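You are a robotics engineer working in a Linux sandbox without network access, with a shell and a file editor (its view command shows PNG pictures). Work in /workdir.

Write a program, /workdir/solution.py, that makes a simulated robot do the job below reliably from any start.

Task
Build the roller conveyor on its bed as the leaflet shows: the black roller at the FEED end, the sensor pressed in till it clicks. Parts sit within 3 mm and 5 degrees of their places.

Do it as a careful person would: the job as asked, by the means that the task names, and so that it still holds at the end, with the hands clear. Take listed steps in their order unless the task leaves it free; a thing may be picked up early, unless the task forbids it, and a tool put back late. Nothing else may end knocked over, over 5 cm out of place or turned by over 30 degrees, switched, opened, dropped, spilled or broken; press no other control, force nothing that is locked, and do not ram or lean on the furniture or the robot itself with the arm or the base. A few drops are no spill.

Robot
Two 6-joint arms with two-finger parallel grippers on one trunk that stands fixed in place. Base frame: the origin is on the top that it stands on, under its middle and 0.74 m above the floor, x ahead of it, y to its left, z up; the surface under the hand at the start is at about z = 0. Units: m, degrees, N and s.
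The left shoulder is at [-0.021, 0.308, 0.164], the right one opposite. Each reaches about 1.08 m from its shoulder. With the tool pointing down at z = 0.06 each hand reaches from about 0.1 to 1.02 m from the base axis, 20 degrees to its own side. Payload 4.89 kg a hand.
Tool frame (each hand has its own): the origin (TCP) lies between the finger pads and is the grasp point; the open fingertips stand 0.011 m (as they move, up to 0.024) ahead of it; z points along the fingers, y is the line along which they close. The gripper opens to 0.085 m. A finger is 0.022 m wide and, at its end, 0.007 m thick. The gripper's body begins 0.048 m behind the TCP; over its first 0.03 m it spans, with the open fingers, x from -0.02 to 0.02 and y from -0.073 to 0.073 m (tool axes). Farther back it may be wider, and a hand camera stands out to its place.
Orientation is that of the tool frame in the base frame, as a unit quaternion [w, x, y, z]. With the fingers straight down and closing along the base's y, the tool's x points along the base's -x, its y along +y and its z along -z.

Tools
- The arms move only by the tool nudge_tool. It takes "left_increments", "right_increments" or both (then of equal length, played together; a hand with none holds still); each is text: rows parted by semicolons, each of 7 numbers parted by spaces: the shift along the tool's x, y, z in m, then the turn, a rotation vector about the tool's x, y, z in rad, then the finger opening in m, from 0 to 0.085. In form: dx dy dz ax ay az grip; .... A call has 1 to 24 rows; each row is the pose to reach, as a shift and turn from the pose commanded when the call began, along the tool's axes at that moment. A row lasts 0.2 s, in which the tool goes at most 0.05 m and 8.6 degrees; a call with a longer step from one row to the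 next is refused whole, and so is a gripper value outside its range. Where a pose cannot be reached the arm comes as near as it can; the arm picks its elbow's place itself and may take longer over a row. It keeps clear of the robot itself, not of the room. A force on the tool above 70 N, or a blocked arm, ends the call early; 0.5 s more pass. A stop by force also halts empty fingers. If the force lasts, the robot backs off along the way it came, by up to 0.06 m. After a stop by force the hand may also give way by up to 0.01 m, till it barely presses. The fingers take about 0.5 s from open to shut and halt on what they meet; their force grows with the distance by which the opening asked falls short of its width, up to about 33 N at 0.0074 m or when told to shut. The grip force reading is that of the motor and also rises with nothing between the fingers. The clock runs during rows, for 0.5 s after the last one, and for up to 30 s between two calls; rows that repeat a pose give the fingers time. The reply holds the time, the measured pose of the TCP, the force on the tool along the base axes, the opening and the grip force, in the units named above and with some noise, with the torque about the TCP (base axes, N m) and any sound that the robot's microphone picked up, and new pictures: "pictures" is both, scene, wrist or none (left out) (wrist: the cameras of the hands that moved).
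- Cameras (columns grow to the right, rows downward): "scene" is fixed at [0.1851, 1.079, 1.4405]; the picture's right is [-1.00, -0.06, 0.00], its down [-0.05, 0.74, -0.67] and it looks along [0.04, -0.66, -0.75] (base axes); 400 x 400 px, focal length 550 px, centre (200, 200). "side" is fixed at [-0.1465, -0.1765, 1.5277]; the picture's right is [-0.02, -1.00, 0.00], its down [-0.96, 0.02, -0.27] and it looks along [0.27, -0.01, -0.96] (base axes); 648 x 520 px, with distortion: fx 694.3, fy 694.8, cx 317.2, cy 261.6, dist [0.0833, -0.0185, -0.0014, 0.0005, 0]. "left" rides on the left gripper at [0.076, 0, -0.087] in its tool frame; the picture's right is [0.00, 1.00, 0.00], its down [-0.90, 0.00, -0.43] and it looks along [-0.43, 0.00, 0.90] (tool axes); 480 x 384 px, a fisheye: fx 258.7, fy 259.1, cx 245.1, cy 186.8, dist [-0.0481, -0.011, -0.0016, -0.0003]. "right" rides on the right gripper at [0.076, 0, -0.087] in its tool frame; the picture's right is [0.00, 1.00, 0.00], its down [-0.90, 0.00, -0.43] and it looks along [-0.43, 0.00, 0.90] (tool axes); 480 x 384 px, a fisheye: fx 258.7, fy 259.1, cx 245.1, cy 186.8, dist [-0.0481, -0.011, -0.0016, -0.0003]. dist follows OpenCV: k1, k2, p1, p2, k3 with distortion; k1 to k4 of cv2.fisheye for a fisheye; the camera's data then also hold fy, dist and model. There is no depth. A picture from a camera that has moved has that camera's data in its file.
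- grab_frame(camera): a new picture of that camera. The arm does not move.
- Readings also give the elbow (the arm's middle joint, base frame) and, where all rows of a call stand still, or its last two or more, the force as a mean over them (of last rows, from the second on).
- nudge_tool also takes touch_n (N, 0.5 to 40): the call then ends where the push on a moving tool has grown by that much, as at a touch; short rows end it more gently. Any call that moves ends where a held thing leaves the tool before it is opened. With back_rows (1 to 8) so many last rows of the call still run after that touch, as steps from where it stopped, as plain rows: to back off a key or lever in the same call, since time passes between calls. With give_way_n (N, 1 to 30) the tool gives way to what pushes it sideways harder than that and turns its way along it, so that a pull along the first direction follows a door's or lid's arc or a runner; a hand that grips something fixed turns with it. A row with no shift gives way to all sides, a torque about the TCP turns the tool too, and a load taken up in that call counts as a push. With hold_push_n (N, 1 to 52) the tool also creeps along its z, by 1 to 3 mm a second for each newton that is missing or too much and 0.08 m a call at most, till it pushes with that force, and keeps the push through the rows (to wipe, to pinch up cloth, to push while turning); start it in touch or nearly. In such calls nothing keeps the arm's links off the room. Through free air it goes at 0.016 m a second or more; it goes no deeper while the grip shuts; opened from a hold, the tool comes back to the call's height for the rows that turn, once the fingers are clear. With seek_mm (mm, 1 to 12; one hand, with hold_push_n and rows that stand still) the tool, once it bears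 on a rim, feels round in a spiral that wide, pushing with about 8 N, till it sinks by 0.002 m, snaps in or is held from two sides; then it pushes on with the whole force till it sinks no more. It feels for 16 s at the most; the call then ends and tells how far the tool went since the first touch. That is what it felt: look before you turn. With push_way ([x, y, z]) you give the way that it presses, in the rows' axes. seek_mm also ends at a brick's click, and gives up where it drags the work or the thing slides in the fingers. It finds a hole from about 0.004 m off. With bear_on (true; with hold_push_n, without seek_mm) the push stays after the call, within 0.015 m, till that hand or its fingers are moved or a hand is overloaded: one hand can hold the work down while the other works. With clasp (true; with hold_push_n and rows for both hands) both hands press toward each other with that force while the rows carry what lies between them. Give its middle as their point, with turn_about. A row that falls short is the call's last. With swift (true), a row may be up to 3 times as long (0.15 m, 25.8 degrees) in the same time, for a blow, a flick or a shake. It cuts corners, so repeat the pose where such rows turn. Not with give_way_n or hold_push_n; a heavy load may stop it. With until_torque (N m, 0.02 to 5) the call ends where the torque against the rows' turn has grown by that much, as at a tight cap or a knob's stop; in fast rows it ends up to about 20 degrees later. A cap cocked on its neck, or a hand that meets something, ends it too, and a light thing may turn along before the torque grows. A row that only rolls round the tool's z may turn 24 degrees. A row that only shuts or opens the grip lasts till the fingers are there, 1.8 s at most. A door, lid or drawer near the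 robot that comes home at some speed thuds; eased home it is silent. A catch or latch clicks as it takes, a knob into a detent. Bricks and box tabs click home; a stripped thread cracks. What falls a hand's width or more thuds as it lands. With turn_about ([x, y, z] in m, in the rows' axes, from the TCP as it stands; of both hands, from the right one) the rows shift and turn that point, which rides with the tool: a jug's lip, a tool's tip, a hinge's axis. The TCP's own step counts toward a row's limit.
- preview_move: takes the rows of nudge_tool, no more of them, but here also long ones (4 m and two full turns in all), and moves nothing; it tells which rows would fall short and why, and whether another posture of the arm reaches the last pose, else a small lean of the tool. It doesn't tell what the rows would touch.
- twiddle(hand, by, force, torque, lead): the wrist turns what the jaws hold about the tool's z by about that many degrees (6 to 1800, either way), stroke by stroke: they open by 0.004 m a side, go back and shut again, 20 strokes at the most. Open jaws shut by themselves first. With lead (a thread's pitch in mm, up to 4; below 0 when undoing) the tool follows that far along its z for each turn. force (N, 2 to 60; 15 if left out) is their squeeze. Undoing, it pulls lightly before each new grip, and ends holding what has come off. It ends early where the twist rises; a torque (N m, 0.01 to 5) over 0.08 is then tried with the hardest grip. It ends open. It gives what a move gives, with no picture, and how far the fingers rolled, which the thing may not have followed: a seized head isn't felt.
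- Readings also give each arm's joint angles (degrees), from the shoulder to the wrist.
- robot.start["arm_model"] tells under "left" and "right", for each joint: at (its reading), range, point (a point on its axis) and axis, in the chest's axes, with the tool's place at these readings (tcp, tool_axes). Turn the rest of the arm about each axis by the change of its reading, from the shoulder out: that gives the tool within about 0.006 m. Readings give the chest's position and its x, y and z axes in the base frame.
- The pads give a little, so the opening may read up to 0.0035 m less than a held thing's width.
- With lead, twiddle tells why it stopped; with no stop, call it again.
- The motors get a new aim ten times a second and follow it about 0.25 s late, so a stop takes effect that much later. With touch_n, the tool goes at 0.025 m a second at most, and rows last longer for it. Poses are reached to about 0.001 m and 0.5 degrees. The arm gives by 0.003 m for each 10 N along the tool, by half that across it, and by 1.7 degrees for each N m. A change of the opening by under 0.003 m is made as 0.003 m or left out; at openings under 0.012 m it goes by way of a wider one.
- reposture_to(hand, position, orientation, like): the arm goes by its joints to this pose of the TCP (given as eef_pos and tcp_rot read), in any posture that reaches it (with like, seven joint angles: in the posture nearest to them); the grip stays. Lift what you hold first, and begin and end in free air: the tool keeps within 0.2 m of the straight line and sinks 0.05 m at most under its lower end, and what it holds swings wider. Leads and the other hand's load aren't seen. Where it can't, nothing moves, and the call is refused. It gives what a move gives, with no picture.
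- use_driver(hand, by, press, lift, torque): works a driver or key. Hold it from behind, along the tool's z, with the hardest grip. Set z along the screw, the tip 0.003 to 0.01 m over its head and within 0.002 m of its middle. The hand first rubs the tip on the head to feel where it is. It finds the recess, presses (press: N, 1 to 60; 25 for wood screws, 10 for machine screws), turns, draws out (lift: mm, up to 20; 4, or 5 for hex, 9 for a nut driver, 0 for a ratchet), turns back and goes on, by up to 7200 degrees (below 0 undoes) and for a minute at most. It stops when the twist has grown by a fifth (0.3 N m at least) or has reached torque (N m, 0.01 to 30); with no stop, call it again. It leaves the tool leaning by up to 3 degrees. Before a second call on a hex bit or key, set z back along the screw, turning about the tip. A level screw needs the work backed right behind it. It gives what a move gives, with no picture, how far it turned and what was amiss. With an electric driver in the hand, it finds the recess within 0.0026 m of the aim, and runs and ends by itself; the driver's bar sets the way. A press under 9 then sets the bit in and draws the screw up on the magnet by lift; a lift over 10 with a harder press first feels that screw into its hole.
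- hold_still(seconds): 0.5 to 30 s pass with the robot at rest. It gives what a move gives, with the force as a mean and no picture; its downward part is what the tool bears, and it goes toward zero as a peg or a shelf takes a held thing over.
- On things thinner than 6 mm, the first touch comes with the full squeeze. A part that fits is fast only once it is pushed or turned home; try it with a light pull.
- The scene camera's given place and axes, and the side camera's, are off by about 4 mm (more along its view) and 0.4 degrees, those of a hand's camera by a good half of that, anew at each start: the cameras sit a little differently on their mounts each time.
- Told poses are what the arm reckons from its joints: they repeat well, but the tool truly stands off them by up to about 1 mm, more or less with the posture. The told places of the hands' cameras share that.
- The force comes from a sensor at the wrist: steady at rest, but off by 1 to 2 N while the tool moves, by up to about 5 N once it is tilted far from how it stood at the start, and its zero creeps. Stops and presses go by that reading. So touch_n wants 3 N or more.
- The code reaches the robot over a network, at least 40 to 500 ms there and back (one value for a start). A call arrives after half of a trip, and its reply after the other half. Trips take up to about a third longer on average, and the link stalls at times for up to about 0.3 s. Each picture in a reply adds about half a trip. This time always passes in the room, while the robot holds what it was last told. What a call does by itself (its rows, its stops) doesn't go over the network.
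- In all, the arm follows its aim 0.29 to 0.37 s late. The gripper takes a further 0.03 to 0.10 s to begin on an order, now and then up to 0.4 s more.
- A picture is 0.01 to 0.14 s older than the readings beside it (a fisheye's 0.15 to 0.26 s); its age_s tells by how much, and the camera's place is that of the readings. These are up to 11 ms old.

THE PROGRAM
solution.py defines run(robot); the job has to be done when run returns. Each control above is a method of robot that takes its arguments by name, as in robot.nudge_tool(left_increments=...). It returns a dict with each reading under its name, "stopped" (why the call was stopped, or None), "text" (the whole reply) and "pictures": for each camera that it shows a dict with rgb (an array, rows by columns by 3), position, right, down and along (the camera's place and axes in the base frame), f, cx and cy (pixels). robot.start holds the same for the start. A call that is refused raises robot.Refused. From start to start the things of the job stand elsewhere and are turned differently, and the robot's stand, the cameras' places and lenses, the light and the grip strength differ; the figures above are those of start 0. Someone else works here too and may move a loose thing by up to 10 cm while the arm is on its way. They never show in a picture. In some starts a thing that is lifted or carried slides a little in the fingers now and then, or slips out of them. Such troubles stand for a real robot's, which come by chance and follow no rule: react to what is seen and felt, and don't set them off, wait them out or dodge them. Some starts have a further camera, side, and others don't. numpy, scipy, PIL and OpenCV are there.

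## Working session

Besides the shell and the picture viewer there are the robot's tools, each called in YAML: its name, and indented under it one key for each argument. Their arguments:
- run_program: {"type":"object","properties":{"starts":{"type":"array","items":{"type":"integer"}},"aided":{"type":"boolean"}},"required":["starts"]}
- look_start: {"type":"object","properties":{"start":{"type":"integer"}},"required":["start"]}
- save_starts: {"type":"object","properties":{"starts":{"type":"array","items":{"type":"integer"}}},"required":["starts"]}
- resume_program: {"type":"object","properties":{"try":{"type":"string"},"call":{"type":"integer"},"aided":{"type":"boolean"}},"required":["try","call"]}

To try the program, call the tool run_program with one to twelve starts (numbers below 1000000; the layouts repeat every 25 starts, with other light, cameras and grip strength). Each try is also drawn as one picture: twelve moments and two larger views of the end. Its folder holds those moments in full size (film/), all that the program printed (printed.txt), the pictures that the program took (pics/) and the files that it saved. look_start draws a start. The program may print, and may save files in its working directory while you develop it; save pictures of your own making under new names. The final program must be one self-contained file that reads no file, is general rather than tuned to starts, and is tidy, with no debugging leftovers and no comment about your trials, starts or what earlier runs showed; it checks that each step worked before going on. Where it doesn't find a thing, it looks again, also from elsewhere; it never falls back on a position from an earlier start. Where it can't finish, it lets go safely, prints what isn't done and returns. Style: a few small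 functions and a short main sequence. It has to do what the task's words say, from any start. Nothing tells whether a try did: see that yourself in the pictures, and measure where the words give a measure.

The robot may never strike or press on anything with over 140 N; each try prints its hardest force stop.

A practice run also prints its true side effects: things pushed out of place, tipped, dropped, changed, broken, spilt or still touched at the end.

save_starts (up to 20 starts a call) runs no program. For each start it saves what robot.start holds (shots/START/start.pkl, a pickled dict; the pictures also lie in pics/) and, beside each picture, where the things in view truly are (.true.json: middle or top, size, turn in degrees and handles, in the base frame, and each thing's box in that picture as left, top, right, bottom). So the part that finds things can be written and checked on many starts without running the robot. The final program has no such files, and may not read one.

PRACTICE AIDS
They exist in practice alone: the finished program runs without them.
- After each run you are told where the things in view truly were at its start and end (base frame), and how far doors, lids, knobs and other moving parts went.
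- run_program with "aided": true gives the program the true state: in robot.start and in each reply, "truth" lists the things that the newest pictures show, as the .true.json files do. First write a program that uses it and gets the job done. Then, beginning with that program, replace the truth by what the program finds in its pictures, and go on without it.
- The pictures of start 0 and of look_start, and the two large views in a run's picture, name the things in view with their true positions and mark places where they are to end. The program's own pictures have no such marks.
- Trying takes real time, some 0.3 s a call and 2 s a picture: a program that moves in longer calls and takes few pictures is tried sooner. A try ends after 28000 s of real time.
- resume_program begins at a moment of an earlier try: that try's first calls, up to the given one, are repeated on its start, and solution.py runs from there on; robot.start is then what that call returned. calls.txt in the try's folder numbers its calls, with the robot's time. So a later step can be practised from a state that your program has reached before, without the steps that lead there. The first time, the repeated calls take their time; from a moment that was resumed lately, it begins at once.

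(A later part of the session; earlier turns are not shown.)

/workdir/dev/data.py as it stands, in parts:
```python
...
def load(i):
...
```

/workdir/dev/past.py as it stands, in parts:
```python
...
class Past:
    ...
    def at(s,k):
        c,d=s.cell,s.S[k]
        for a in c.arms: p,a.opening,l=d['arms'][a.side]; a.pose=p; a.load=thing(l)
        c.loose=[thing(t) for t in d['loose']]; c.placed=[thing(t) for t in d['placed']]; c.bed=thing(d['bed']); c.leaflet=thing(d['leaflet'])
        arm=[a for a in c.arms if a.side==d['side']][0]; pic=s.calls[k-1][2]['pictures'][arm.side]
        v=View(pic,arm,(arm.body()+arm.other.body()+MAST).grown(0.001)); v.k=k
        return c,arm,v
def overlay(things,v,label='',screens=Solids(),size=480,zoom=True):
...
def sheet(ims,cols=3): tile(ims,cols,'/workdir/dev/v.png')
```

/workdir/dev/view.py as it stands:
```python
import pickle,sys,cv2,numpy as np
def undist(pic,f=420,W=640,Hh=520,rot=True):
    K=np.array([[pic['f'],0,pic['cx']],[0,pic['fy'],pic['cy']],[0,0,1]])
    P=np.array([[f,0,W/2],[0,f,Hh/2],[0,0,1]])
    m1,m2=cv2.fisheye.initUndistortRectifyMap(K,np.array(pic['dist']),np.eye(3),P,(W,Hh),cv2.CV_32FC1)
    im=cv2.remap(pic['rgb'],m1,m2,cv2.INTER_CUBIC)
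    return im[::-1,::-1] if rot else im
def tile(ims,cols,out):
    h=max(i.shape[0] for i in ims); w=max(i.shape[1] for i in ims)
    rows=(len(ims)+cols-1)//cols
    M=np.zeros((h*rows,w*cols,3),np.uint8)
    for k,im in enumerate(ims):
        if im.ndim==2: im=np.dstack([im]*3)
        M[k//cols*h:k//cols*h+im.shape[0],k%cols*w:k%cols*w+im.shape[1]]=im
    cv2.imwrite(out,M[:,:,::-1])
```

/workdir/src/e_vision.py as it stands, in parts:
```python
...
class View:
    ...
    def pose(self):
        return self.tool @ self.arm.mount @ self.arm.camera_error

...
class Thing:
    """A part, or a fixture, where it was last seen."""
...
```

run_program:
  starts: [28,33,39,32]

```text
start 28: the program ran to its end; ended at 965 s after 482 calls; force stops 0; side effects: none; picture: runs/021_start28/film.png
truly, at the start (base frame, m): side frame middle [0.386, -0.353, 0.039], turned -113.0 degrees; guide rail middle [0.134, -0.069, 0.008], turned 62.0 degrees; side frame middle [0.436, -0.375, 0.039], turned -113.0 degrees; guide rail middle [0.228, -0.362, 0.008], turned -60.0 degrees; drive roller middle [0.23, 0.252, 0.018], turned -83.0 degrees; roller middle [0.235, 0.212, 0.018], turned -83.0 degrees; roller middle [0.24, 0.173, 0.018], turned -83.0 degrees; roller middle [0.273, 0.466, 0.012], turned -36.0 degrees; roller middle [0.22, 0.331, 0.018], turned -83.0 degrees; roller middle [0.225, 0.292, 0.018], turned -83.0 degrees; sensor arch middle [0.478, 0.36, 0.013], turned -10.0 degrees; end stop middle [0.45, 0.044, 0.044], turned 11.0 degrees; counting sensor middle [0.435, 0.222, 0.012], turned 3.0 degrees; leaflet middle [0.627, 0.038, 0.133], turned -91.0 degrees; slotted block middle [0.45, 0.044, 0.009], turned 11.0 degrees; frame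 rack middle [0.411, -0.364, 0.009], turned -113.0 degrees
truly, at the end (base frame, m): side frame middle [0.27, -0.05, 0.043], turned -90.0 degrees; guide rail middle [0.35, -0.051, 0.07], turned 90.0 degrees; side frame middle [0.35, -0.05, 0.043], turned -90.0 degrees; guide rail middle [0.27, -0.05, 0.07], turned -90.0 degrees; drive roller middle [0.31, 0.051, 0.051], turned -90.0 degrees; roller middle [0.31, -0.03, 0.051], turned -90.0 degrees; roller middle [0.31, 0.01, 0.051], turned -90.0 degrees; roller middle [0.31, -0.15, 0.051], turned -90.0 degrees; roller middle [0.309, -0.07, 0.051], turned -90.0 degrees; roller middle [0.31, -0.109, 0.051], turned -90.0 degrees; sensor arch middle [0.31, -0.09, 0.07], turned 90.0 degrees; end stop middle [0.31, -0.196, 0.048], turned 90.0 degrees; counting sensor middle [0.31, -0.09, 0.135], turned 90.0 degrees; frame rack middle [0.411, -0.364, 0.009], turned -113.0 degrees; arch stand middle [0.383, 0.358, 0.009], turned -10.0 degrees
support 0.86 best 0.86
    bed [1.8, -0.7, -0.1, -0.0, -0.0, -0.1] 0.75
    lowered [-0.2  0.5 11.8] [0.4 1.5 1.9]
    pressed [0.4 0.7 9.1] [1.3 2.2 5. ]
    STOP right stopped in row 8 (right hand): it sank and bears again, or is held from two sides; the commanded pose is now the measured one [ 0.3781 -0.1157  0.102 ] 0.0099
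    sought [0.2 2.2 2.1] [-0.5  0.4  3.7] 0.5457
      #428    bed [-0.4, -0.0, 0.1, 0.0, -0.0, -0.1] 0.71
    placed sensor arch [0.5, -0.5, 0.2, 0.0, -0.1, -0.1] 0.9 support 0.83
sensor
      #434      #437    look sensor [0.435 0.223 0.013] 0.12 2 [([0.4352, 0.2221, 0.0124], 0.89)]
    lookalikes [0.89, 0.52, 0.65]
      #440    dot [np.float32(0.0)]
      #443    dot [np.float32(0.79868525)]
  right lean 15 0.046 0.046 0.3 [-0.016  0.     0.006]
      #450    hover [-0.2, 0.1, 0.1, 0.4, -0.0, 0.0] support 0.83
    confirm sensor support 0.74 share 0.42
    down [0.4, -0.6, -0.1, 0.0, 0.1, 0.0] [ 0.2 -0.4  0.4]
    grip 0.024 [0.4, -0.5, -0.3, 0.0, 0.1, 0.0] [ 0.2 -0.5  0.7]
      #455    in hand [-0.3, 0.0, -0.6, -0.0, -0.3, 0.0] support 0.72 best 0.72
      #459    in hand [-0.3, 0.0, 0.2, -0.0, 0.2, 0.0] support 1.00 best 1.00
    bed [-2.2, 1.1, -0.0, -0.0, -0.0, 0.0] 1.00
    lowered [-0.5 -0.2  2.1] [-3.4 -1.4  1.4]
      #465    bed [0.6, -0.7, -0.1, -0.0, 0.0, 0.1] 0.70
    placed sensor [-0.4, 0.2, 0.6, -0.1, -0.2, -0.1] 0.8 support 1.00
    NOTE heard: snap
      #477      #480    bed [0.9, -0.5, -0.1, -0.0, -0.0, 0.2] 0.78
    placed side frame [-1.1, -0.3, 0.1, 0.0, 0.0, 0.2] 1.4 support 0.79
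    placed side frame [-0.1, -0.4, -0.5, -0.0, 0.0, -0.1] 0.7 support 0.75
    placed black roller [1.0, -0.3, 0.2, 0.0, -0.1, 0.1] 1.1 support 0.75
    placed silver roller [-0.1, -0.2, 0.2, -0.0, -0.1, -0.1] 0.3 support 0.68
    placed silver roller [-0.1, -0.3, 0.1, 0.0, -0.1, -0.2] 0.5 support 0.67
    placed silver roller [0.0, -0.9, -0.0, 0.0, -0.0, -0.1] 1.0 support 0.65
    placed silver roller [0.2, -2.2, 0.3, 0.0, 0.0, 0.1] 2.2 support 0.68
    placed silver roller [-0.2, -1.0, 0.5, -0.0, 0.0, 0.1] 1.3 support 0.77
    placed guide rail [-0.4, -0.2, -0.4, -0.1, 0.1, 0.1] 0.8 support 0.77
    placed guide rail [0.3, 0.4, -0.2, 0.0, 0.1, -0.1] 0.7 support 0.77
    placed end stop [-0.0, -0.4, -0.9, -0.1, 0.2, -0.1] 1.0 support 0.70
    placed sensor arch [-0.4, 0.0, -0.4, 0.2, 0.3, -0.2] 0.9 support 0.75
    placed sensor [-0.1, 0.5, -0.3, -0.1, -0.2, 0.0] 0.6 support 0.89
The conveyor is built and the sensor has clicked.

start 33: the program ran to its end; ended at 971 s after 759 calls; force stops 0; side effects: none; picture: runs/021_start33/film.png
truly, at the start (base frame, m): side frame middle [0.383, -0.233, 0.039], turned -78.0 degrees; guide rail middle [0.183, -0.293, 0.008], turned 112.0 degrees; side frame middle [0.436, -0.221, 0.039], turned -78.0 degrees; guide rail middle [0.283, -0.262, 0.008], turned -87.0 degrees; drive roller middle [0.2, 0.395, 0.018], turned -82.0 degrees; roller middle [0.206, 0.356, 0.018], turned -82.0 degrees; roller middle [0.212, 0.316, 0.018], turned -82.0 degrees; roller middle [0.182, 0.514, 0.018], turned -82.0 degrees; roller middle [0.188, 0.474, 0.018], turned -82.0 degrees; roller middle [0.194, 0.435, 0.018], turned -82.0 degrees; sensor arch middle [0.305, 0.656, 0.058], turned -114.0 degrees;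 end stop middle [0.471, 0.194, 0.044], turned 14.0 degrees; counting sensor middle [0.496, 0.312, 0.012], turned 104.0 degrees; frame rack middle [0.41, -0.227, 0.009], turned -78.0 degrees; leaflet middle [0.629, 0.1, 0.133], turned -90.0 degrees
truly, at the end (base frame, m): side frame middle [0.271, 0.101, 0.043], turned 90.0 degrees; guide rail middle [0.271, 0.101, 0.07], turned -90.0 degrees; side frame middle [0.351, 0.101, 0.043], turned 90.0 degrees; guide rail middle [0.351, 0.101, 0.07], turned -90.0 degrees; drive roller middle [0.312, 0.201, 0.051], turned -90.0 degrees; roller middle [0.312, 0.121, 0.051], turned -90.0 degrees; roller middle [0.312, 0.161, 0.051], turned -90.0 degrees; roller middle [0.312, 0.041, 0.051], turned -90.0 degrees; roller middle [0.312, 0.081, 0.051], turned 90.0 degrees; roller middle [0.298, -0.013, 0.031], turned 150.0 degrees; sensor arch middle [0.305, 0.656, 0.058], turned -114.0 degrees; end stop middle [0.473, 0.191, 0.044], turned 11.0 degrees; counting sensor middle [0.496, 0.312, 0.012], turned 104.0 degrees; arch stand middle [0.41, 0.465, 0.009], turned 0.0 degrees
 is now the measured one [0.2795 0.0967 0.3068] 0.034
    NOTE the left upper arm leant on something, up to 52 N
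Setback: the left arm stopped on its way: stopped in row 3 (left hand): the arm was blocked (upper arm on something outside); the commanded pose is now the measured one.
      #728      #731    look end stop [0.329 0.019 0.036] 0.27 2 []
    STOP left stopped in row 4 (left hand): the arm was blocked (upper arm on something outside); the commanded pose is now the measured one [0.2841 0.0984 0.2952] 0.034
    NOTE the left upper arm leant on something, up to 59 N
Setback: the left arm stopped on its way: stopped in row 4 (left hand): the arm was blocked (upper arm on something outside); the commanded pose is now the measured one.
    NOTE the left upper arm leant on something, up to 15 N
      #736      #739    look end stop [0.329 0.019 0.036] 0.27 2 []
    STOP left stopped in row 4 (left hand): the arm was blocked (upper arm on something outside); the commanded pose is now the measured one [0.2846 0.1021 0.3084] 0.034
    NOTE the left upper arm leant on something, up to 81 N
Setback: the left arm stopped on its way: stopped in row 4 (left hand): the arm was blocked (upper arm on something outside); the commanded pose is now the measured one.
      #744      #747    look end stop [0.329 0.019 0.036] 0.27 2 []
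    STOP left stopped in row 4 (left hand): the arm was blocked (upper arm on something outside); the commanded pose is now the measured one [0.2834 0.1004 0.3079] 0.034
    NOTE the left upper arm leant on something, up to 57 N
Setback: the left arm stopped on its way: stopped in row 4 (left hand): the arm was blocked (upper arm on something outside); the commanded pose is now the measured one.
      #752      #755    look end stop [0.329 0.019 0.036] 0.27 2 []
    STOP left stopped in row 4 (left hand): the arm was blocked (upper arm on something outside); the commanded pose is now the measured one [0.2883 0.1031 0.2968] 0.034
    NOTE the left upper arm leant on something, up to 72 N
Setback: the left arm stopped on its way: stopped in row 4 (left hand): the arm was blocked (upper arm on something outside); the commanded pose is now the measured one.
Stopped: the left arm stopped on its way: stopped in row 4 (left hand): the arm was blocked (upper arm on something outside); the commanded pose is now the measured one. Not done: end stop, sensor arch, sensor, the sensor's click.
    NOTE the left upper arm leant on something, up to 11 N

start 39: the program ran to its end; ended at 1198 s after 529 calls; force stops 0; side effects: none; picture: runs/021_start39/film.png
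truly, at the start (base frame, m): side frame middle [0.369, -0.268, 0.039], turned -97.0 degrees; guide rail middle [0.194, -0.25, 0.008], turned 102.0 degrees; side frame middle [0.423, -0.275, 0.039], turned -97.0 degrees; guide rail middle [0.261, -0.288, 0.008], turned -95.0 degrees; drive roller middle [0.232, 0.345, 0.018], turned -76.0 degrees; roller middle [0.241, 0.306, 0.018], turned -76.0 degrees; roller middle [0.251, 0.267, 0.018], turned -76.0 degrees; roller middle [0.147, 0.531, 0.012], turned -114.0 degrees; roller middle [0.212, 0.422, 0.018], turned -76.0 degrees; roller middle [0.222, 0.383, 0.018], turned -76.0 degrees; sensor arch middle [0.405, 0.518, 0.058], turned 129.0 degrees; end stop middle [0.366, 0.276, 0.044], turned -17.0 degrees; counting sensor middle [0.439, 0.246, 0.012], turned -70.0 degrees; frame rack middle [0.396, -0.271, 0.009], turned -97.0 degrees; leaflet middle [0.615, 0.17, 0.133], turned -92.0 degrees; conveyor bed middle [0.31, 0.05, 0.012], turned -90.0 degrees
truly, at the end (base frame, m): side frame middle [0.35, 0.051, 0.043], turned -90.0 degrees; guide rail middle [0.35, 0.051, 0.07], turned 90.0 degrees; side frame middle [0.27, 0.05, 0.043], turned -90.0 degrees; guide rail middle [0.27, 0.051, 0.07], turned -90.0 degrees; drive roller middle [0.31, 0.151, 0.051], turned 90.0 degrees; roller middle [0.311, 0.071, 0.051], turned -90.0 degrees; roller middle [0.311, 0.111, 0.051], turned -90.0 degrees; roller middle [0.31, -0.049, 0.051], turned 90.0 degrees; roller middle [0.311, -0.01, 0.051], turned 90.0 degrees; roller middle [0.31, 0.031, 0.051], turned -90.0 degrees; sensor arch middle [0.31, 0.01, 0.07], turned 90.0 degrees; end stop middle [0.31, -0.096, 0.048], turned -90.0 degrees; counting sensor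 middle [0.31, 0.01, 0.135], turned 90.0 degrees; arch stand middle [0.413, 0.439, 0.009], turned 15.0 degrees; leaflet middle [0.615, 0.17, 0.133], turned -92.0 degrees; frame rack middle [0.396, -0.272, 0.009], turned -97.0 degrees
ght [-1.   1.1  9.2] [-3.4  2.   4.2] 0.8331
      #463    in hand [-0.2, -0.0, 0.0, 0.0, -0.3, -0.0] support 1.00 best 1.00
    bed [-0.1, -0.1, 0.1, 0.0, 0.0, -0.1] 0.88
    lowered [-0.2 -0.3  9.3] [-1.1  1.4 -2.3]
    pressed [-0.3  0.2  9.4] [-2.2  2.2  9. ]
    sought [-1.4 -0.6  9.5] [1.4 0.8 5.2] 0.3236
Setback: the sensor does not go into its seat.
      #472    in hand [-0.4, -0.0, -0.3, -0.0, 0.3, 0.0] support 0.64 best 0.70
    lowered [-0.6  0.6 -3.6] [ 0.6 -0.5  0.7]
      #480      #483    look sensor [0.439 0.247 0.009] 0.12 2 [([0.4378, 0.2489, 0.0125], 0.88), ([0.3333, 0.0781, 0.0785], 0.81)]
    lookalikes [0.88, 0.45, 0.69]
      #486    dot [np.float32(0.0)]
      #489    dot [np.float32(0.7471906)]
  right lean 15 0.046 0.046 0.3 [-0.016  0.     0.006]
      #497    hover [-0.2, -0.3, -0.0, 0.4, -0.4, 0.1] support 0.88
    confirm sensor support 0.83 share 0.27
    down [0.1, 0.3, 0.5, -0.3, 0.3, 0.1] [-0.8  0.4  1. ]
    grip 0.0241 [0.1, 0.3, 0.4, -0.1, 0.3, 0.4] [-0.9  1.   0.9]
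      #502    in hand [-0.2, -0.0, -0.6, 0.0, -0.1, -0.0] support 0.60 best 0.71
      #507    in hand [-1.8, -0.0, 0.9, -0.0, 0.5, 0.0] support 1.00 best 1.00
    bed [-1.3, 0.0, -0.0, -0.0, -0.0, 0.0] 1.00
    lowered [ 0.1 -0.4  0.1] [2.3 0.3 1.1]
      #513    bed [-0.5, -0.7, -0.0, -0.0, 0.0, -0.1] 0.77
    placed sensor [0.0, 0.4, 0.4, -0.0, -0.2, -0.0] 0.6 support 0.99
    NOTE heard: snap
      #524      #527    bed [2.9, 0.3, -0.1, -0.0, -0.0, 0.2] 0.87
    placed side frame [-0.6, 0.1, 0.0, 0.0, -0.0, 0.2] 0.8 support 0.83
    placed side frame [-0.7, 0.2, 0.1, 0.0, 0.1, 0.0] 0.7 support 0.86
    placed black roller [-1.1, -0.2, -0.1, -0.0, 0.1, -0.0] 1.2 support 0.78
    placed silver roller [0.9, -0.1, -0.0, 0.0, -0.1, -0.1] 0.9 support 0.72
    placed silver roller [0.6, -0.3, 0.0, 0.0, -0.1, -0.0] 0.6 support 0.68
    placed silver roller [0.7, 0.3, 0.3, -0.0, 0.0, -0.2] 0.8 support 0.56
    placed silver roller [0.3, 0.2, -0.1, -0.0, 0.0, -0.1] 0.4 support 0.61
    placed silver roller [-0.2, -0.3, -0.0, -0.0, -0.0, 0.1] 0.4 support 0.71
    placed guide rail [0.5, -0.4, -0.7, -0.0, 0.0, -0.0] 1.0 support 0.91
    placed guide rail [0.1, 0.1, -0.4, 0.2, 0.0, -0.0] 0.5 support 0.94
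    placed end stop [-0.7, -0.0, -0.6, 0.1, 0.4, -0.3] 1.1 support 0.94
    placed sensor arch [1.0, 0.7, -0.3, -0.0, -0.4, -0.1] 1.4 support 0.87
    placed sensor [0.3, 0.8, -0.7, -0.1, -0.2, 0.1] 1.2 support 0.90
The conveyor is built and the sensor has clicked.

start 32: the program ran to its end; ended at 799 s after 428 calls; force stops 0; side effects: none; picture: runs/021_start32/film.png
truly, at the start (base frame, m): side frame middle [0.402, -0.3, 0.039], turned -102.0 degrees; guide rail middle [0.08, -0.222, 0.008], turned 124.0 degrees; side frame middle [0.454, -0.311, 0.039], turned -102.0 degrees; guide rail middle [0.258, -0.258, 0.008], turned -82.0 degrees; drive roller middle [0.151, 0.301, 0.012], turned -36.0 degrees; roller middle [0.296, 0.311, 0.018], turned -85.0 degrees; roller middle [0.3, 0.271, 0.018], turned -85.0 degrees; roller middle [0.244, 0.552, 0.012], turned 124.0 degrees; roller middle [0.286, 0.43, 0.018], turned -85.0 degrees; roller middle [0.289, 0.39, 0.018], turned -85.0 degrees; sensor arch middle [0.532, 0.436, 0.058], turned 167.0 degrees; end stop middle [0.459, 0.204, 0.044], turned 15.0 degrees; counting sensor middle [0.391, 0.25, 0.012], turned -164.0 degrees; leaflet middle [0.622, 0.007, 0.133], turned -88.0 degrees; arch stand middle [0.41, 0.415, 0.009], turned 0.0 degrees; slotted block middle [0.459, 0.204, 0.009], turned 15.0 degrees
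truly, at the end (base frame, m): side frame middle [0.35, 0.05, 0.043], turned -90.0 degrees; guide rail middle [0.35, 0.05, 0.07], turned 90.0 degrees; side frame middle [0.27, 0.05, 0.043], turned -90.0 degrees; guide rail middle [0.269, 0.061, 0.077], turned -90.0 degrees; drive roller middle [0.309, 0.151, 0.051], turned -90.0 degrees; roller middle [0.31, -0.009, 0.051], turned -90.0 degrees; roller middle [0.31, 0.071, 0.051], turned -90.0 degrees; roller middle [0.31, -0.05, 0.051], turned 90.0 degrees; roller middle [0.311, 0.111, 0.051], turned -90.0 degrees; roller middle [0.31, 0.031, 0.051], turned -90.0 degrees; sensor arch middle [0.31, 0.01, 0.07], turned 90.0 degrees; end stop middle [0.31, -0.096, 0.048], turned 90.0 degrees; counting sensor middle [0.31, 0.01, 0.135], turned -90.0 degrees; arch stand middle [0.41, 0.415, 0.009], turned 0.0 degrees; frame rack middle [0.428, -0.306, 0.009], turned -102.0 degrees; roller cradle middle [0.291, 0.371, 0.006], turned -85.0 degrees
 -0.3] support 0.92 best 0.92
      #369    in hand [-0.0, 0.1, -0.0, -0.0, 0.1, 0.1] support 0.85 best 0.85
    bed [0.4, -0.2, -0.0, -0.0, 0.0, -0.1] 0.81
    lowered [ 0.   0.2 -1. ] [-0.2 -0.2  0.8]
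      #375    bed [-0.2, 0.1, -0.0, -0.0, -0.0, 0.0] 0.82
    placed sensor arch [0.3, -0.1, -0.2, -0.1, 0.0, -0.1] 0.6 support 0.89
sensor
      #378      #381    look sensor [0.391 0.25  0.013] 0.12 2 [([0.3912, 0.2506, 0.0126], 0.91), ([0.3585, 0.4507, 0.014], 0.35)]
    lookalikes [0.91, 0.59, 0.75]
      #384    dot [np.float32(0.0)]
      #387    dot [np.float32(0.9873221)]
  left lean 15 0.046 0.046 0.3 [-0.016  0.     0.006]
      #391    hover [0.0, 0.0, 0.2, -0.3, -0.5, 0.1] support 0.88
    confirm sensor support 0.82 share 0.48
    down [0.4, 0.3, -0.7, -0.2, -0.1, -0.2] [0.1 0.2 0.3]
    grip 0.0239 [0.2, 0.3, -0.9, -0.1, 0.1, -0.3] [-0.1 -0.5  0.5]
      #396    in hand [-0.3, -0.0, -0.3, 0.0, 0.2, -0.0] support 0.60 best 0.74
      #399    in hand [-3.8, 0.0, 1.4, 0.0, -2.5, -0.0] support 1.00 best 1.00
    bed [1.9, -1.0, 0.0, 0.0, 0.0, -0.0] 0.71
    lowered [ 0.4 -0.1 -0.6] [ 0.9 -0.7  3. ]
      #405    bed [-0.4, 0.4, -0.1, -0.0, 0.0, 0.2] 0.73
    placed sensor [0.2, -0.2, 0.2, -0.0, 0.2, 0.1] 0.4 support 0.94
    NOTE heard: snap
      #415      #418    bed [-1.0, 0.0, -0.0, -0.0, 0.0, -0.2] 0.81
    placed side frame [-0.2, 0.1, -0.1, -0.0, 0.0, 0.0] 0.4 support 0.87
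    placed side frame [0.1, -0.2, -0.2, 0.0, 0.0, 0.0] 0.4 support 0.78
    placed black roller [-0.6, 0.2, -0.3, 0.0, -0.1, 0.0] 0.7 support 0.85
    placed silver roller [-0.8, 0.1, 0.1, -0.0, -0.1, 0.1] 0.8 support 0.79
    placed silver roller [-0.9, 0.1, 0.0, -0.0, -0.0, 0.0] 0.9 support 0.84
    placed silver roller [-0.9, -0.1, -0.2, -0.0, -0.1, -0.0] 0.9 support 0.82
    placed silver roller [-0.4, 0.3, -0.1, 0.0, -0.0, -0.1] 0.5 support 0.76
    placed silver roller [-0.8, -0.5, 0.2, -0.0, -0.1, -0.0] 1.0 support 0.72
    placed guide rail [-0.2, -0.2, -0.1, -0.2, 0.1, -0.0] 0.5 support 0.91
    placed guide rail [1.0, -1.6, 1.9, 0.1, -0.7, -0.8] 4.9 support 0.54
    placed end stop [-0.5, -0.1, -0.9, -0.0, 0.2, -0.2] 1.1 support 0.96
    placed sensor arch [-0.4, -0.2, -0.3, 0.0, 0.1, -0.3] 0.8 support 0.83
    placed sensor [-0.5, -0.1, -0.3, 0.2, 0.2, 0.2] 0.6 support 0.90
      #423      #426    bed [-0.7, 0.5, -0.1, -0.0, 0.0, 0.0] 0.82
    placed guide rail [0.6, -0.0, 1.7, 0.2, -0.7, -0.0] 3.2 support 0.74
The conveyor is built and the sensor has clicked.
```

```bash
cd /workdir && python dev/brief.py 021 | grep -v "route: goal\|route: none" | cut -c1-190 | awk '!seen[substr($0,index($0,"]"))]++ || /==/' | head -150
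```

```text
== 021_start28
76 [side fra] in hand [0.5, -0.1, -1.6, -0.0, 0.0, -0.0] support 0.84 best 0.84
76 [side fra] lowered [ 0.1  0.5 10.8] [-0.6  0.2 -1.2]
76 [side fra] pressed [0.4 0.9 1.4] [-1.2  2.6  9.8]
101 [side fra] lowered [ 0.6  0.  34.5] [-0.4  0.7  1.1]
101 [side fra] pressed [ 0.8  0.1 34.5] [-1.3 -0.8  9. ]
108 [side fra] in hand [-0.8, 0.1, 33.7, -0.0, -0.2, 0.0] support 0.91 best 0.91
195 [silver r] STOP right stopped in row 5 (right hand): the held thing left the tool; the commanded pose is now the measured one [0.2671 0.1577 0.1157] 0.0
195 [silver r] Setback: the silver roller slipped out of the fingers.
219 [silver r] confirm silver roller support 0.47 share 0.56
224 [silver r] in hand [-0.5, 0.3, -1.0, -0.0, 2.7, 0.3] support 0.66 best 0.66
248 [silver r] in hand [-0.3, 0.1, 0.6, -0.1, -3.1, 0.3] support 0.70 best 0.72
251 [silver r] in hand [-1.3, 0.2, 1.8, -0.0, -0.3, 0.0] support 0.59 best 0.61
251 [silver r] lowered [-0.2 -0.2 -2.8] [-0.3  0.7  3.3]
302 [silver r] in hand [-0.0, 0.3, -0.0, -0.1, -0.0, 0.2] support 0.39 best 0.48
337 [guide ra] lowered [ 0.1 -0.   6. ] [0.1 0.9 3. ]
337 [guide ra] pressed [ 0.1 -0.1  5.8] [0.2 2.1 8.9]
388 [end stop] in hand [-0.8, 0.1, 2.4, -0.0, -0.5, 0.1] support 0.95 best 0.95
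391 [end stop] lowered [ 0.8 -0.3  6.2] [ 4.  -1.4 -1.8]
391 [end stop] pressed [ 0.9 -0.6 -2.4] [2.6 0.2 9.2]
420 [sensor a] in hand [-0.5, 0.4, 6.0, -0.5, 0.8, -0.8] support 0.86 best 0.86
420 [sensor a] bed [1.8, -0.7, -0.1, -0.0, -0.0, -0.1] 0.75
420 [sensor a] lowered [-0.2  0.5 11.8] [0.4 1.5 1.9]
420 [sensor a] pressed [0.4 0.7 9.1] [1.3 2.2 5. ]
420 [sensor a] STOP right stopped in row 8 (right hand): it sank and bears again, or is held from two sides; the commanded pose is now the measured one [ 0.3781 -0.1157  0.102 ] 0.0099
420 [sensor a] sought [0.2 2.2 2.1] [-0.5  0.4  3.7] 0.5457
459 [sensor] bed [-2.2, 1.1, -0.0, -0.0, -0.0, 0.0] 1.00
465 [sensor] NOTE heard: snap
480 [sensor] The conveyor is built and the sensor has clicked.
== 021_start32
153 [silver r] in hand [-0.3, -0.0, -1.9, 0.0, 0.5, -0.0] support 0.69 best 0.69
179 [silver r] in hand [-0.0, 0.5, -1.9, -0.0, 0.5, 0.4] support 0.71 best 0.71
312 [guide ra] in hand [-0.5, -0.1, 2.1, -0.1, 0.3, 0.3] support 0.84 best 0.86
315 [guide ra] lowered [ 0.6 -0.8 11.1] [-0.1  0.1  0.7]
315 [guide ra] pressed [ 0.3 -0.7 11. ] [ 0.7 -1.9  8.5]
315 [guide ra] STOP right stopped in row 8 (right hand): it sank and bears again, or is held from two sides; the commanded pose is now the measured one [0.2697 0.0588 0.0999] 0.012
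315 [guide ra] sought [-0.6  1.3  5.1] [-0.1  0.1  1.1] 1.6957
341 [end stop] in hand [-0.5, 0.0, 8.6, -0.1, -0.4, 0.0] support 0.59 best 0.61
399 [sensor] in hand [-3.8, 0.0, 1.4, 0.0, -2.5, -0.0] support 1.00 best 1.00
399 [sensor] bed [1.9, -1.0, 0.0, 0.0, 0.0, -0.0] 0.71
418 [sensor] placed guide rail [1.0, -1.6, 1.9, 0.1, -0.7, -0.8] 4.9 support 0.54
426 [sensor] placed guide rail [0.6, -0.0, 1.7, 0.2, -0.7, -0.0] 3.2 support 0.74
== 021_start33
96 [side fra] STOP right stopped in row 15 (right hand): the held thing left the tool; the commanded pose is now the measured one [0.2692 0.0993 0.0983] 0.0
96 [side fra] Setback: the side frame slipped out of the fingers.
127 [black ro] in hand [-1.0, 0.1, -3.3, -0.0, 0.0, 0.0] support 0.64 best 0.64
130 [black ro] in hand [0.0, 0.1, 1.0, -0.1, 2.6, -0.2] support 0.75 best 0.75
212 [silver r] in hand [-0.5, 0.1, -2.4, -0.0, 0.0, -0.0] support 0.72 best 0.72
216 [silver r] in hand [0.0, -0.1, 0.2, -0.0, -0.0, -0.1] support 0.54 best 0.58
260 [silver r] confirm silver roller support 0.46 share 0.31
265 [silver r] in hand [18.3, -0.2, 34.0, 0.0, -0.2, -0.0] support 0.07 best 0.07
269 [silver r] in hand [20.5, -0.2, 36.5, 0.0, -0.0, -0.1] support 0.19 best 0.19
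269 [silver r] lowered [-0.1  0.5 -2.9] [ 0.4  1.8 -0.1]
275 [silver r] placed silver roller [0.6, -0.5, -0.1, -0.0, 0.0, -0.0] 0.8 support 0.21
301 [guide ra] lowered [ 0.6 -0.9  9.9] [-0.6 -0.3  1.1]
301 [guide ra] pressed [-0.  -1.1  6.5] [-0.5 -4.1  1.2]
321 [guide ra] STOP left stopped in row 6 (left hand): the held thing left the tool; the commanded pose is now the measured one [ 0.1784 -0.2827  0.0589] 0.0
321 [guide ra] Setback: the guide rail slipped out of the fingers.
337 [guide ra] STOP left stopped in row 17 (left hand): the arm was blocked (arm near the robot's body); the commanded pose is now the measured one [-0.021   0.1337  0.6417] 0.034
337 [guide ra] Setback: the left arm stopped on its way: stopped in row 17 (left hand): the arm was blocked (arm near the robot's body); the commanded pose is now the measured one.
353 [guide ra] look guide rail [ 0.183 -0.292  0.01 ] 0.19 2 []
359 [guide ra] look guide rail [ 0.183 -0.292  0.01 ] 0.3 2 []
365 [guide ra] preview: left hand would fall short: row 9, 10, 11, 12, 13 (row 9: the arm can't take that pose from this posture; short by 0.04 m and 3.0 degrees; another posture of th
365 [guide ra] preview: left hand would fall short: row 4, 5, 6, 7, 8, 9, 10, 11, 12, 13, 14, 15, 16, 17, 18, 19, 20, 21, 22, 23, 24 (row 4: joint 2 at its end (1 is at the shoulder);
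365 [guide ra] preview: left hand would fall short: row 5, 6, 7, 8, 9, 10, 11, 12, 13, 14, 15, 16, 17, 18, 19, 20 (row 5: joint 2 at its end (1 is at the shoulder); short by 0.017 m an
382 [guide ra] in hand [-0.4, -0.0, -0.2, 0.1, 0.2, 0.1] support 0.48 best 0.48
386 [guide ra] in hand [1.8, 0.3, 1.0, 0.2, -0.7, 0.2] support 0.70 best 0.70
392 [end stop] preview: left hand would fall short: row 5, 6 (row 5: joint 2 at its end (1 is at the shoulder); short by 0.064 m and 4.0 degrees; another posture of the arm reaches the
392 [end stop] preview: left hand would fall short: row 5, 6 (row 5: joint 2 at its end (1 is at the shoulder); short by 0.03 m and 0.0 degrees; another posture of the arm reaches the
392 [end stop] preview: left hand would fall short: row 8, 9, 10, 11 (row 8: joint 2 at its end (1 is at the shoulder); short by 0.01 m and 2.0 degrees; another posture of the arm reac
392 [end stop] preview: left hand would fall short: row 10, 11, 12 (row 10: joint 6 at its end (1 is at the shoulder); short by 0.019 m and 5.0 degrees; another posture of the arm reac
392 [end stop] preview: left hand would fall short: row 4, 5, 6 (row 4: joint 2 at its end (1 is at the shoulder); short by 0.003 m and 0.0 degrees; another posture of the arm reaches
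392 [end stop] preview: left hand would fall short: row 6, 7 (row 6: joint 2 at its end (1 is at the shoulder); short by 0.034 m and 1.0 degrees; another posture of the arm reaches the
392 [end stop] preview: left hand would fall short: row 8, 9, 10, 11, 12, 13, 14, 15, 16, 17 (row 8: joint 6 at its end (1 is at the shoulder); short by 0.021 m and 7.0 degrees; anothe
392 [end stop] preview: left hand would fall short: row 8, 9, 10, 11, 12, 13, 14, 15, 16, 17, 18 (row 8: joint 6 at its end (1 is at the shoulder); short by 0.015 m and 6.0 degrees; an
392 [end stop] preview: left hand would fall short: row 8, 9, 10, 11, 12 (row 8: joint 2 at its end (1 is at the shoulder); short by 0.006 m and 1.0 degrees; another posture of the arm
392 [end stop] preview: left hand would fall short: row 12, 13 (row 12: joint 2 at its end (1 is at the shoulder); short by 0.037 m and 1.0 degrees; another posture of the arm reaches
392 [end stop] preview: right hand would fall short: row 10 (row 10: the arm would meet the other arm; short by 0.021 m and 0.0 degrees; no clear posture reaches the last pose from her
392 [end stop] preview: right hand would fall short: row 10, 11 (row 10: the arm would meet the other arm; short by 0.02 m and 1.0 degrees; no clear posture reaches the last pose from
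392 [end stop] preview: right hand would fall short: row 16, 17 (row 16: the arm would meet the other arm; short by 0.048 m and 5.0 degrees; no clear posture reaches the last pose from
392 [end stop] preview: right hand would fall short: row 21, 22, 23 (row 21: the arm would meet the other arm; short by 0.022 m and 4.0 degrees; no clear posture reaches the last pose
392 [end stop] preview: right hand would fall short: row 8, 9 (row 8: the arm would meet the other arm; short by 0.011 m and 0.0 degrees; no clear posture reaches the last pose from he
392 [end stop] look end stop [0.473 0.195 0.045] 0.13 0 []
430 [end stop] look end stop [0.473 0.195 0.045] 0.3 2 []
430 [end stop] look end stop [0.559 0.253 0.036] 0.27 0 []
430 [end stop] NOTE the left upper arm leant on something, up to 34 N
435 [end stop] preview: left hand would fall short: row 5, 6 (row 5: the arm would meet the robot's body; short by 0.016 m and 4.0 degrees; another posture of the arm reaches the last
435 [end stop] preview: left hand would fall short: row 4, 5 (row 4: joint 2 at its end (1 is at the shoulder); short by 0.004 m and 1.0 degrees; another posture of the arm reaches the
435 [end stop] preview: left hand would fall short: row 5 (row 5: joint 2 at its end (1 is at the shoulder); short by 0.014 m and 3.0 degrees; another posture of the arm reaches the la
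435 [end stop] preview: left hand would fall short: row 3, 4, 5, 6, 7 (row 3: joint 2 at its end (1 is at the shoulder); short by 0.006 m and 1.0 degrees; another posture of the arm re
435 [end stop] preview: left hand would fall short: row 4, 5, 6, 7 (row 4: joint 2 at its end (1 is at the shoulder); short by 0.023 m and 5.0 degrees; another posture of the arm reach
435 [end stop] preview: left hand would fall short: row 4, 5, 6, 7, 8, 9, 10 (row 4: joint 2 at its end (1 is at the shoulder); short by 0.017 m and 6.0 degrees; another posture of the
435 [end stop] preview: left hand would fall short: row 4, 5, 6, 7, 8, 9, 10 (row 4: joint 2 at its end (1 is at the shoulder); short by 0.012 m and 4.0 degrees; another posture of the
435 [end stop] NOTE the left upper arm leant on something, up to 33 N
460 [end stop] preview: left hand would fall short: row 5, 6 (row 5: joint 2 at its end (1 is at the shoulder); short by 0.065 m and 4.0 degrees; another posture of the arm reaches the
460 [end stop] preview: left hand would fall short: row 12, 13 (row 12: joint 2 at its end (1 is at the shoulder); short by 0.038 m and 1.0 degrees; another posture of the arm reaches
460 [end stop] preview: right hand would fall short: row 10 (row 10: the arm would meet the other arm; short by 0.014 m and 0.0 degrees; no clear posture reaches the last pose from her
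460 [end stop] preview: right hand would fall short: row 10, 11 (row 10: the arm would meet the other arm; short by 0.015 m and 1.0 degrees; no clear posture reaches the last pose from
460 [end stop] preview: right hand would fall short: row 16, 17 (row 16: the arm would meet the other arm; short by 0.043 m and 5.0 degrees; no clear posture reaches the last pose from
460 [end stop] preview: right hand would fall short: row 21, 22, 23 (row 21: the arm would meet the other arm; short by 0.018 m and 3.0 degrees; no clear posture reaches the last pose
460 [end stop] preview: right hand would fall short: row 8, 9 (row 8: the arm would meet the other arm; short by 0.009 m and 0.0 degrees; no clear posture reaches the last pose from he
460 [end stop] look end stop [0.477 0.191 0.043] 0.13 0 []
498 [end stop] look end stop [0.477 0.191 0.043] 0.3 2 []
498 [end stop] look end stop [0.559 0.019 0.036] 0.27 0 []
503 [end stop] preview: left hand would fall short: row 5, 6 (row 5: the arm would meet the robot's body; short by 0.019 m and 4.0 degrees; another posture of the arm reaches the last
511 [end stop] look end stop [0.329 0.019 0.036] 0.27 2 []
511 [end stop] preview: left hand would fall short: row 4, 5, 6, 7, 8 (row 4: joint 6 at its end (1 is at the shoulder); short by 0.034 m and 2.0 degrees; another posture of the arm re
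511 [end stop] preview: left hand would fall short: row 9 (row 9: joint 1 at its end (1 is at the shoulder); short by 0.023 m and 2.0 degrees; another posture of the arm reaches the la
511 [end stop] preview: left hand would fall short: row 14, 15 (row 14: joint 1 at its end (1 is at the shoulder); short by 0.019 m and 3.0 degrees; another posture of the arm reaches
511 [end stop] preview: left hand would fall short: row 20, 21 (row 20: joint 1 at its end (1 is at the shoulder); short by 0.031 m and 7.0 degrees; another posture of the arm reaches
511 [end stop] preview: left hand would fall short: row 4, 5, 6, 7, 8, 9, 10 (row 4: joint 6 at its end (1 is at the shoulder); short by 0.035 m and 4.0 degrees; another posture of the
511 [end stop] preview: right hand would fall short: row 10, 11 (row 10: the arm would meet the other arm; short by 0.012 m and 1.0 degrees; no clear posture reaches the last pose from
511 [end stop] preview: right hand would fall short: row 22, 23, 24 (row 22: the arm would meet the other arm; short by 0.043 m and 10.0 degrees; no clear posture reaches the last pose
511 [end stop] preview: right hand would fall short: row 17, 18 (row 17: the arm would meet the other arm; short by 0.04 m and 7.0 degrees; no clear posture reaches the last pose from
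511 [end stop] preview: right hand would fall short: row 10, 11, 12, 13 (row 10: the arm would meet the other arm; short by 0.014 m and 1.0 degrees; no clear posture reaches the last p
511 [end stop] look end stop [0.559 0.487 0.036] 0.27 0 []
511 [end stop] preview: left hand would fall short: row 6 (row 6: joint 1 at its end (1 is at the shoulder); short by 0.01 m and 1.0 degrees; another posture of the arm reaches the las
550 [end stop] preview: left hand would fall short: row 10, 11, 12, 13, 14, 15, 16, 17, 18, 19, 20, 21, 22, 23, 24 (row 10: the arm would meet the robot's body; short by 0.045 m and 11
554 [end stop] preview: left hand would fall short: row 5, 6, 7 (row 5: joint 2 at its end (1 is at the shoulder); short by 0.064 m and 4.0 degrees; another posture of the arm reaches
554 [end stop] preview: left hand would fall short: row 6, 7 (row 6: joint 2 at its end (1 is at the shoulder); short by 0.041 m and 0.0 degrees; another posture of the arm reaches the
554 [end stop] preview: left hand would fall short: row 6, 7, 8, 9 (row 6: joint 2 at its end (1 is at the shoulder); short by 0.01 m and 1.0 degrees; another posture of the arm reache
554 [end stop] preview: left hand would fall short: row 9, 10 (row 9: joint 2 at its end (1 is at the shoulder); short by 0.031 m and 1.0 degrees; another posture of the arm reaches th
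554 [end stop] preview: left hand would fall short: row 10, 11, 12, 13, 14, 15 (row 10: joint 2 at its end (1 is at the shoulder); short by 0.007 m and 1.0 degrees; another posture of
554 [end stop] preview: left hand would fall short: row 14, 15, 16 (row 14: joint 6 at its end (1 is at the shoulder); short by 0.024 m and 5.0 degrees; another posture of the arm reac
554 [end stop] preview: left hand would fall short: row 13, 14, 15, 16, 17, 18, 19, 20, 21 (row 13: joint 2, 6 at its end (1 is at the shoulder); short by 0.007 m and 3.0 degrees; anot
554 [end stop] preview: left hand would fall short: row 13, 14, 15, 16, 17, 18, 19, 20, 21, 22 (row 13: joint 6 at its end (1 is at the shoulder); short by 0.003 m and 1.0 degrees; ano
554 [end stop] preview: left hand would fall short: row 7, 8, 9, 10 (row 7: joint 2 at its end (1 is at the shoulder); short by 0.042 m and 6.0 degrees; another posture of the arm reac
554 [end stop] preview: left hand would fall short: row 10, 11 (row 10: joint 2 at its end (1 is at the shoulder); short by 0.047 m and 1.0 degrees; another posture of the arm reaches
554 [end stop] preview: right hand would fall short: row 10 (row 10: the arm would meet the other arm; short by 0.035 m and 1.0 degrees; no clear posture reaches the last pose from her
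554 [end stop] preview: right hand would fall short: row 10, 11 (row 10: the arm would meet the other arm; short by 0.036 m and 2.0 degrees; no clear posture reaches the last pose from
554 [end stop] preview: right hand would fall short: row 16, 17 (row 16: the arm would meet the other arm; short by 0.06 m and 6.0 degrees; no clear posture reaches the last pose from
554 [end stop] preview: right hand would fall short: row 21, 22, 23 (row 21: the arm would meet the other arm; short by 0.036 m and 6.0 degrees; no clear posture reaches the last pose
554 [end stop] preview: right hand would fall short: row 9, 10 (row 9: the arm would meet the other arm; short by 0.038 m and 1.0 degrees; no clear posture reaches the last pose from h
554 [end stop] look end stop [0.471 0.21  0.042] 0.13 0 []
592 [end stop] look end stop [0.471 0.21  0.042] 0.3 2 []
592 [end stop] preview: left hand would fall short: row 4, 5, 6 (row 4: the arm would meet the robot's body; short by 0.023 m and 2.0 degrees; another posture of the arm reaches the la
592 [end stop] preview: left hand would fall short: row 6, 7, 8, 9 (row 6: the arm would meet the robot's body; short by 0.031 m and 6.0 degrees; another posture of the arm reaches the
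592 [end stop] preview: left hand would fall short: row 6, 7, 8, 9 (row 6: the arm would meet the robot's body; short by 0.026 m and 5.0 degrees; another posture of the arm reaches the
592 [end stop] preview: left hand would fall short: row 8, 9, 10, 11, 12, 13, 14, 15 (row 8: the arm would meet the robot's body; short by 0.012 m and 4.0 degrees; another posture of t
592 [end stop] preview: left hand would fall short: row 10, 11, 12, 13, 14, 15, 16, 17, 18, 19, 20, 21 (row 10: the arm would meet the robot's body; short by 0.012 m and 6.0 degrees; a
626 [end stop] look end stop [0.099 0.253 0.036] 0.27 2 []
626 [end stop] preview: left hand would fall short: row 7, 8 (row 7: the arm would meet the robot's body; short by 0.015 m and 0.0 degrees; another posture of the arm reaches the last
626 [end stop] preview: left hand would fall short: row 10, 11 (row 10: the arm would meet the robot's body; short by 0.033 m and 3.0 degrees; another posture of the arm reaches the la
626 [end stop] preview: left hand would fall short: row 15, 16, 17 (row 15: the arm would meet the robot's body; short by 0.024 m and 4.0 degrees; another posture of the arm reaches th
626 [end stop] preview: left hand would fall short: row 12, 13, 14, 15, 16, 17, 18, 19, 20, 21, 22, 23 (row 12: joint 6 at its end (1 is at the shoulder); short by 0.006 m and 2.0 degr
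626 [end stop] preview: left hand would fall short: row 7, 8 (row 7: the arm would meet the robot's body; short by 0.026 m and 1.0 degrees; another posture of the arm reaches the last
659 [end stop] look end stop [0.099 0.019 0.036] 0.27 2 []
665 [end stop] look end stop [ 0.559 -0.215  0.036] 0.27 2 []
671 [end stop] look end stop [ 0.329 -0.215  0.036] 0.27 2 []
671 [end stop] preview: left hand would fall short: row 5, 6 (row 5: joint 2 at its end (1 is at the shoulder); short by 0.016 m and 2.0 degrees; another posture of the arm reaches the
```

```bash
cd /workdir && grep -n -A14 "^guide rail" runs/021_start32/printed.txt | cut -c1-200 | tail -18; echo; grep -n -B1 -A12 "#260" runs/021_start33/printed.txt | cut -c1-200; echo; grep -n -A36 "^sensor$" runs/021_start39/printed.txt | cut -c1-170
```

```text
125-    lowered [-0.2  0.5  1.4] [-0.5 -0.5  1.5]
126-      #294    bed [0.1, -0.3, -0.0, -0.0, 0.0, 0.0] 0.82
127-    placed guide rail [-0.3, -0.2, 0.7, 0.0, 0.1, -0.2] 1.0 support 0.87
128:guide rail
129-      #297      #300    look guide rail [ 0.257 -0.257  0.009] 0.19 2 [([0.2601, -0.2662, 0.0093], 0.73)]
130-    lookalikes [0.73, 0.56]
131-  left lean 15 0.034 0.034 -0.5 [0.006 0.    0.03 ]
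132-    route: none [0.04 0.04] [0.04       0.02977291] [ 17. -14.  92.  -0.   0.   0.] [-62.  31.  98. -15.   2. -20.]
133-  right lean 15 0.034 0.034 0.3 [0.006 0.    0.03 ]
134-      #307    hover [0.4, -0.1, 0.3, -0.4, 0.1, -0.0] support 0.75
135-    confirm guide rail support 0.83 share 0.95
136-    down [-0.3, -0.5, 0.0, 0.3, -0.1, -0.1] [-0.3  0.4  0.3]
137-    grip 0.0125 [-0.2, -0.6, -0.3, 0.1, -0.1, 0.4] [-0.4 -0.8  0.6]
138-      #312    in hand [-0.5, -0.1, 2.1, -0.1, 0.3, 0.3] support 0.84 best 0.86
139-      #315    in hand [0.0, -0.1, -0.3, -0.0, 0.1, 0.0] support 0.82 best 0.88
140-    bed [-0.2, -0.2, 0.0, -0.0, 0.0, -0.2] 0.85
141-    lowered [ 0.6 -0.8 11.1] [-0.1  0.1  0.7]
142-    pressed [ 0.3 -0.7 11. ] [ 0.7 -1.9  8.5]

102-  left lean 30 0.046 0.0285 0.3 [ 0.009 -0.     0.016]
103:      #260    hover [-0.2, -0.3, 1.0, 0.0, -0.4, 0.3] support 0.68
104-    confirm silver roller support 0.46 share 0.31
105-    down [0.3, 0.1, -0.2, -0.0, 0.0, -0.4] [-0.8 -1.6  0.4]
106-    grip 0.0235 [0.3, 0.1, -0.4, 0.0, 0.3, -0.3] [-0.9 -1.6  0.9]
107-      #265    in hand [18.3, -0.2, 34.0, 0.0, -0.2, -0.0] support 0.07 best 0.07
108-      #269    in hand [20.5, -0.2, 36.5, 0.0, -0.0, -0.1] support 0.19 best 0.19
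109-    bed [0.2, -0.3, 0.1, 0.0, -0.0, 0.1] 0.76
110-    lowered [-0.1  0.5 -2.9] [ 0.4  1.8 -0.1]
111-      #275    bed [-0.2, -0.2, 0.1, 0.0, -0.0, -0.1] 0.76
112-    placed silver roller [0.6, -0.5, -0.1, -0.0, 0.0, -0.0] 0.8 support 0.21
113-      #278      #281    bed [0.2, -0.1, -0.0, 0.0, 0.0, 0.1] 0.78
114-    placed silver roller [1.5, 0.9, -0.5, 0.0, 0.2, 0.0] 1.9 support 0.60
115-guide rail

180:sensor
181-      #400      #403    look sensor [0.44  0.246 0.013] 0.12 2 [([0.4394, 0.246, 0.0121], 0.92)]
182-    lookalikes [0.92, 0.49, 0.59]
183-      #406    dot [np.float32(0.0)]
184-    dot [np.float32(0.8871404)]
185-  left lean 15 0.046 0.046 0.3 [-0.016  0.     0.006]
186-      #411    hover [-0.7, 0.4, 0.0, -0.8, -0.3, -0.3] support 0.88
187-    confirm sensor support 0.85 share 0.21
188-Setback: the sensor is no longer where it was seen.
189-      #414      #417    look sensor [0.439 0.246 0.012] 0.12 2 [([0.4392, 0.2462, 0.0118], 0.95)]
190-    lookalikes [0.95, 0.45, 0.66]
191-      #421    dot [np.float32(0.0)]
192-      #424    dot [np.float32(0.8232023)]
193-  left lean 30 0.046 0.046 0.3 [-0.017  0.     0.012]
194-      #428    hover [-0.5, 0.5, 0.1, -0.1, 0.4, 1.0] support 0.81
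195-    confirm sensor support 0.54 share 0.71
196-    down [-0.4, 0.0, -0.3, 0.3, 0.1, -0.3] [ 1.  -0.9  0.4]
197-    grip 0.0241 [-0.4, 0.1, -0.3, 0.2, 0.1, -0.3] [ 0.9 -0.9  1.2]
198-      #433    in hand [-0.8, 0.1, -0.4, -0.0, 0.1, 0.1] support 1.00 best 1.00
199-      #436    in hand [-4.9, -0.0, 7.4, -0.0, -0.1, 0.0] support 0.85 best 0.85
200-    bed [-0.8, 0.0, 0.1, 0.0, 0.0, -0.0] 0.85
201-    lowered [0.1 0.1 8.7] [-1.   0.8 -0.7]
202-    pressed [0.2 0.3 8.6] [-2.4  1.9 11. ]
203-    sought [-1.9 -0.1  8.3] [-1.9 -0.3  5.7] 3.6022
204-      #445    in hand [-0.0, -0.0, -0.0, -0.0, -0.0, 0.0] support 0.73 best 0.75
205-    bed [0.3, 0.4, 0.1, 0.0, -0.0, -0.1] 0.86
206-    lowered [-0.3 -0.1  8.3] [-1.1  0.6 -1.1]
207-    pressed [-0.3  0.3  8.1] [-2.2  1.9 10.6]
208-    sought [-1.  -1.5  8.1] [-2.1  1.6  8.5] 0.9392
209-      #454    in hand [-0.8, -0.1, -0.4, 0.0, 6.7, -0.0] support 0.87 best 0.87
210-    bed [-0.2, -0.2, 0.1, -0.0, 0.0, 0.0] 0.84
211-    lowered [0.1 0.1 9.4] [-1.1  1.  -0.7]
212-    pressed [0.  0.1 9.2] [-2.3  2.7  9. ]
213-    sought [-1.   1.1  9.2] [-3.4  2.   4.2] 0.8331
214-      #463    in hand [-0.2, -0.0, 0.0, 0.0, -0.3, -0.0] support 1.00 best 1.00
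215-    bed [-0.1, -0.1, 0.1, 0.0, 0.0, -0.1] 0.88
216-    lowered [-0.2 -0.3  9.3] [-1.1  1.4 -2.3]
```

```bash
cd /workdir/dev && cat > t26.py <<'EOF'
# overlays: t26.py RUN:k,k  (load, else nearest loose; 'p' suffix = last placed too)
from past import *
ims=[]
for arg in sys.argv[1:]:
    run,ks=arg.split(':'); P=Past(run)
    for k in ks.split(','):
        full=k.endswith('f'); k=int(k.rstrip('f')); c,arm,v=P.at(k)
        if arm.load: t=[Thing(arm.load.kind,arm.pose@arm.load.pose)]
        else: t=[min(c.loose,key=lambda t:np.linalg.norm(t.middle-arm.pose[:3,3]))]
        if full: t=t+c.placed[-3:]
        ims.append(overlay(t,v,run[4:],size=400,zoom=not full))
sheet(ims,3)
EOF
python t26.py 021_start32:307,312,315 021_start33:260f,265f,269f,275f,278f,281f
```

```text
(no output)
```

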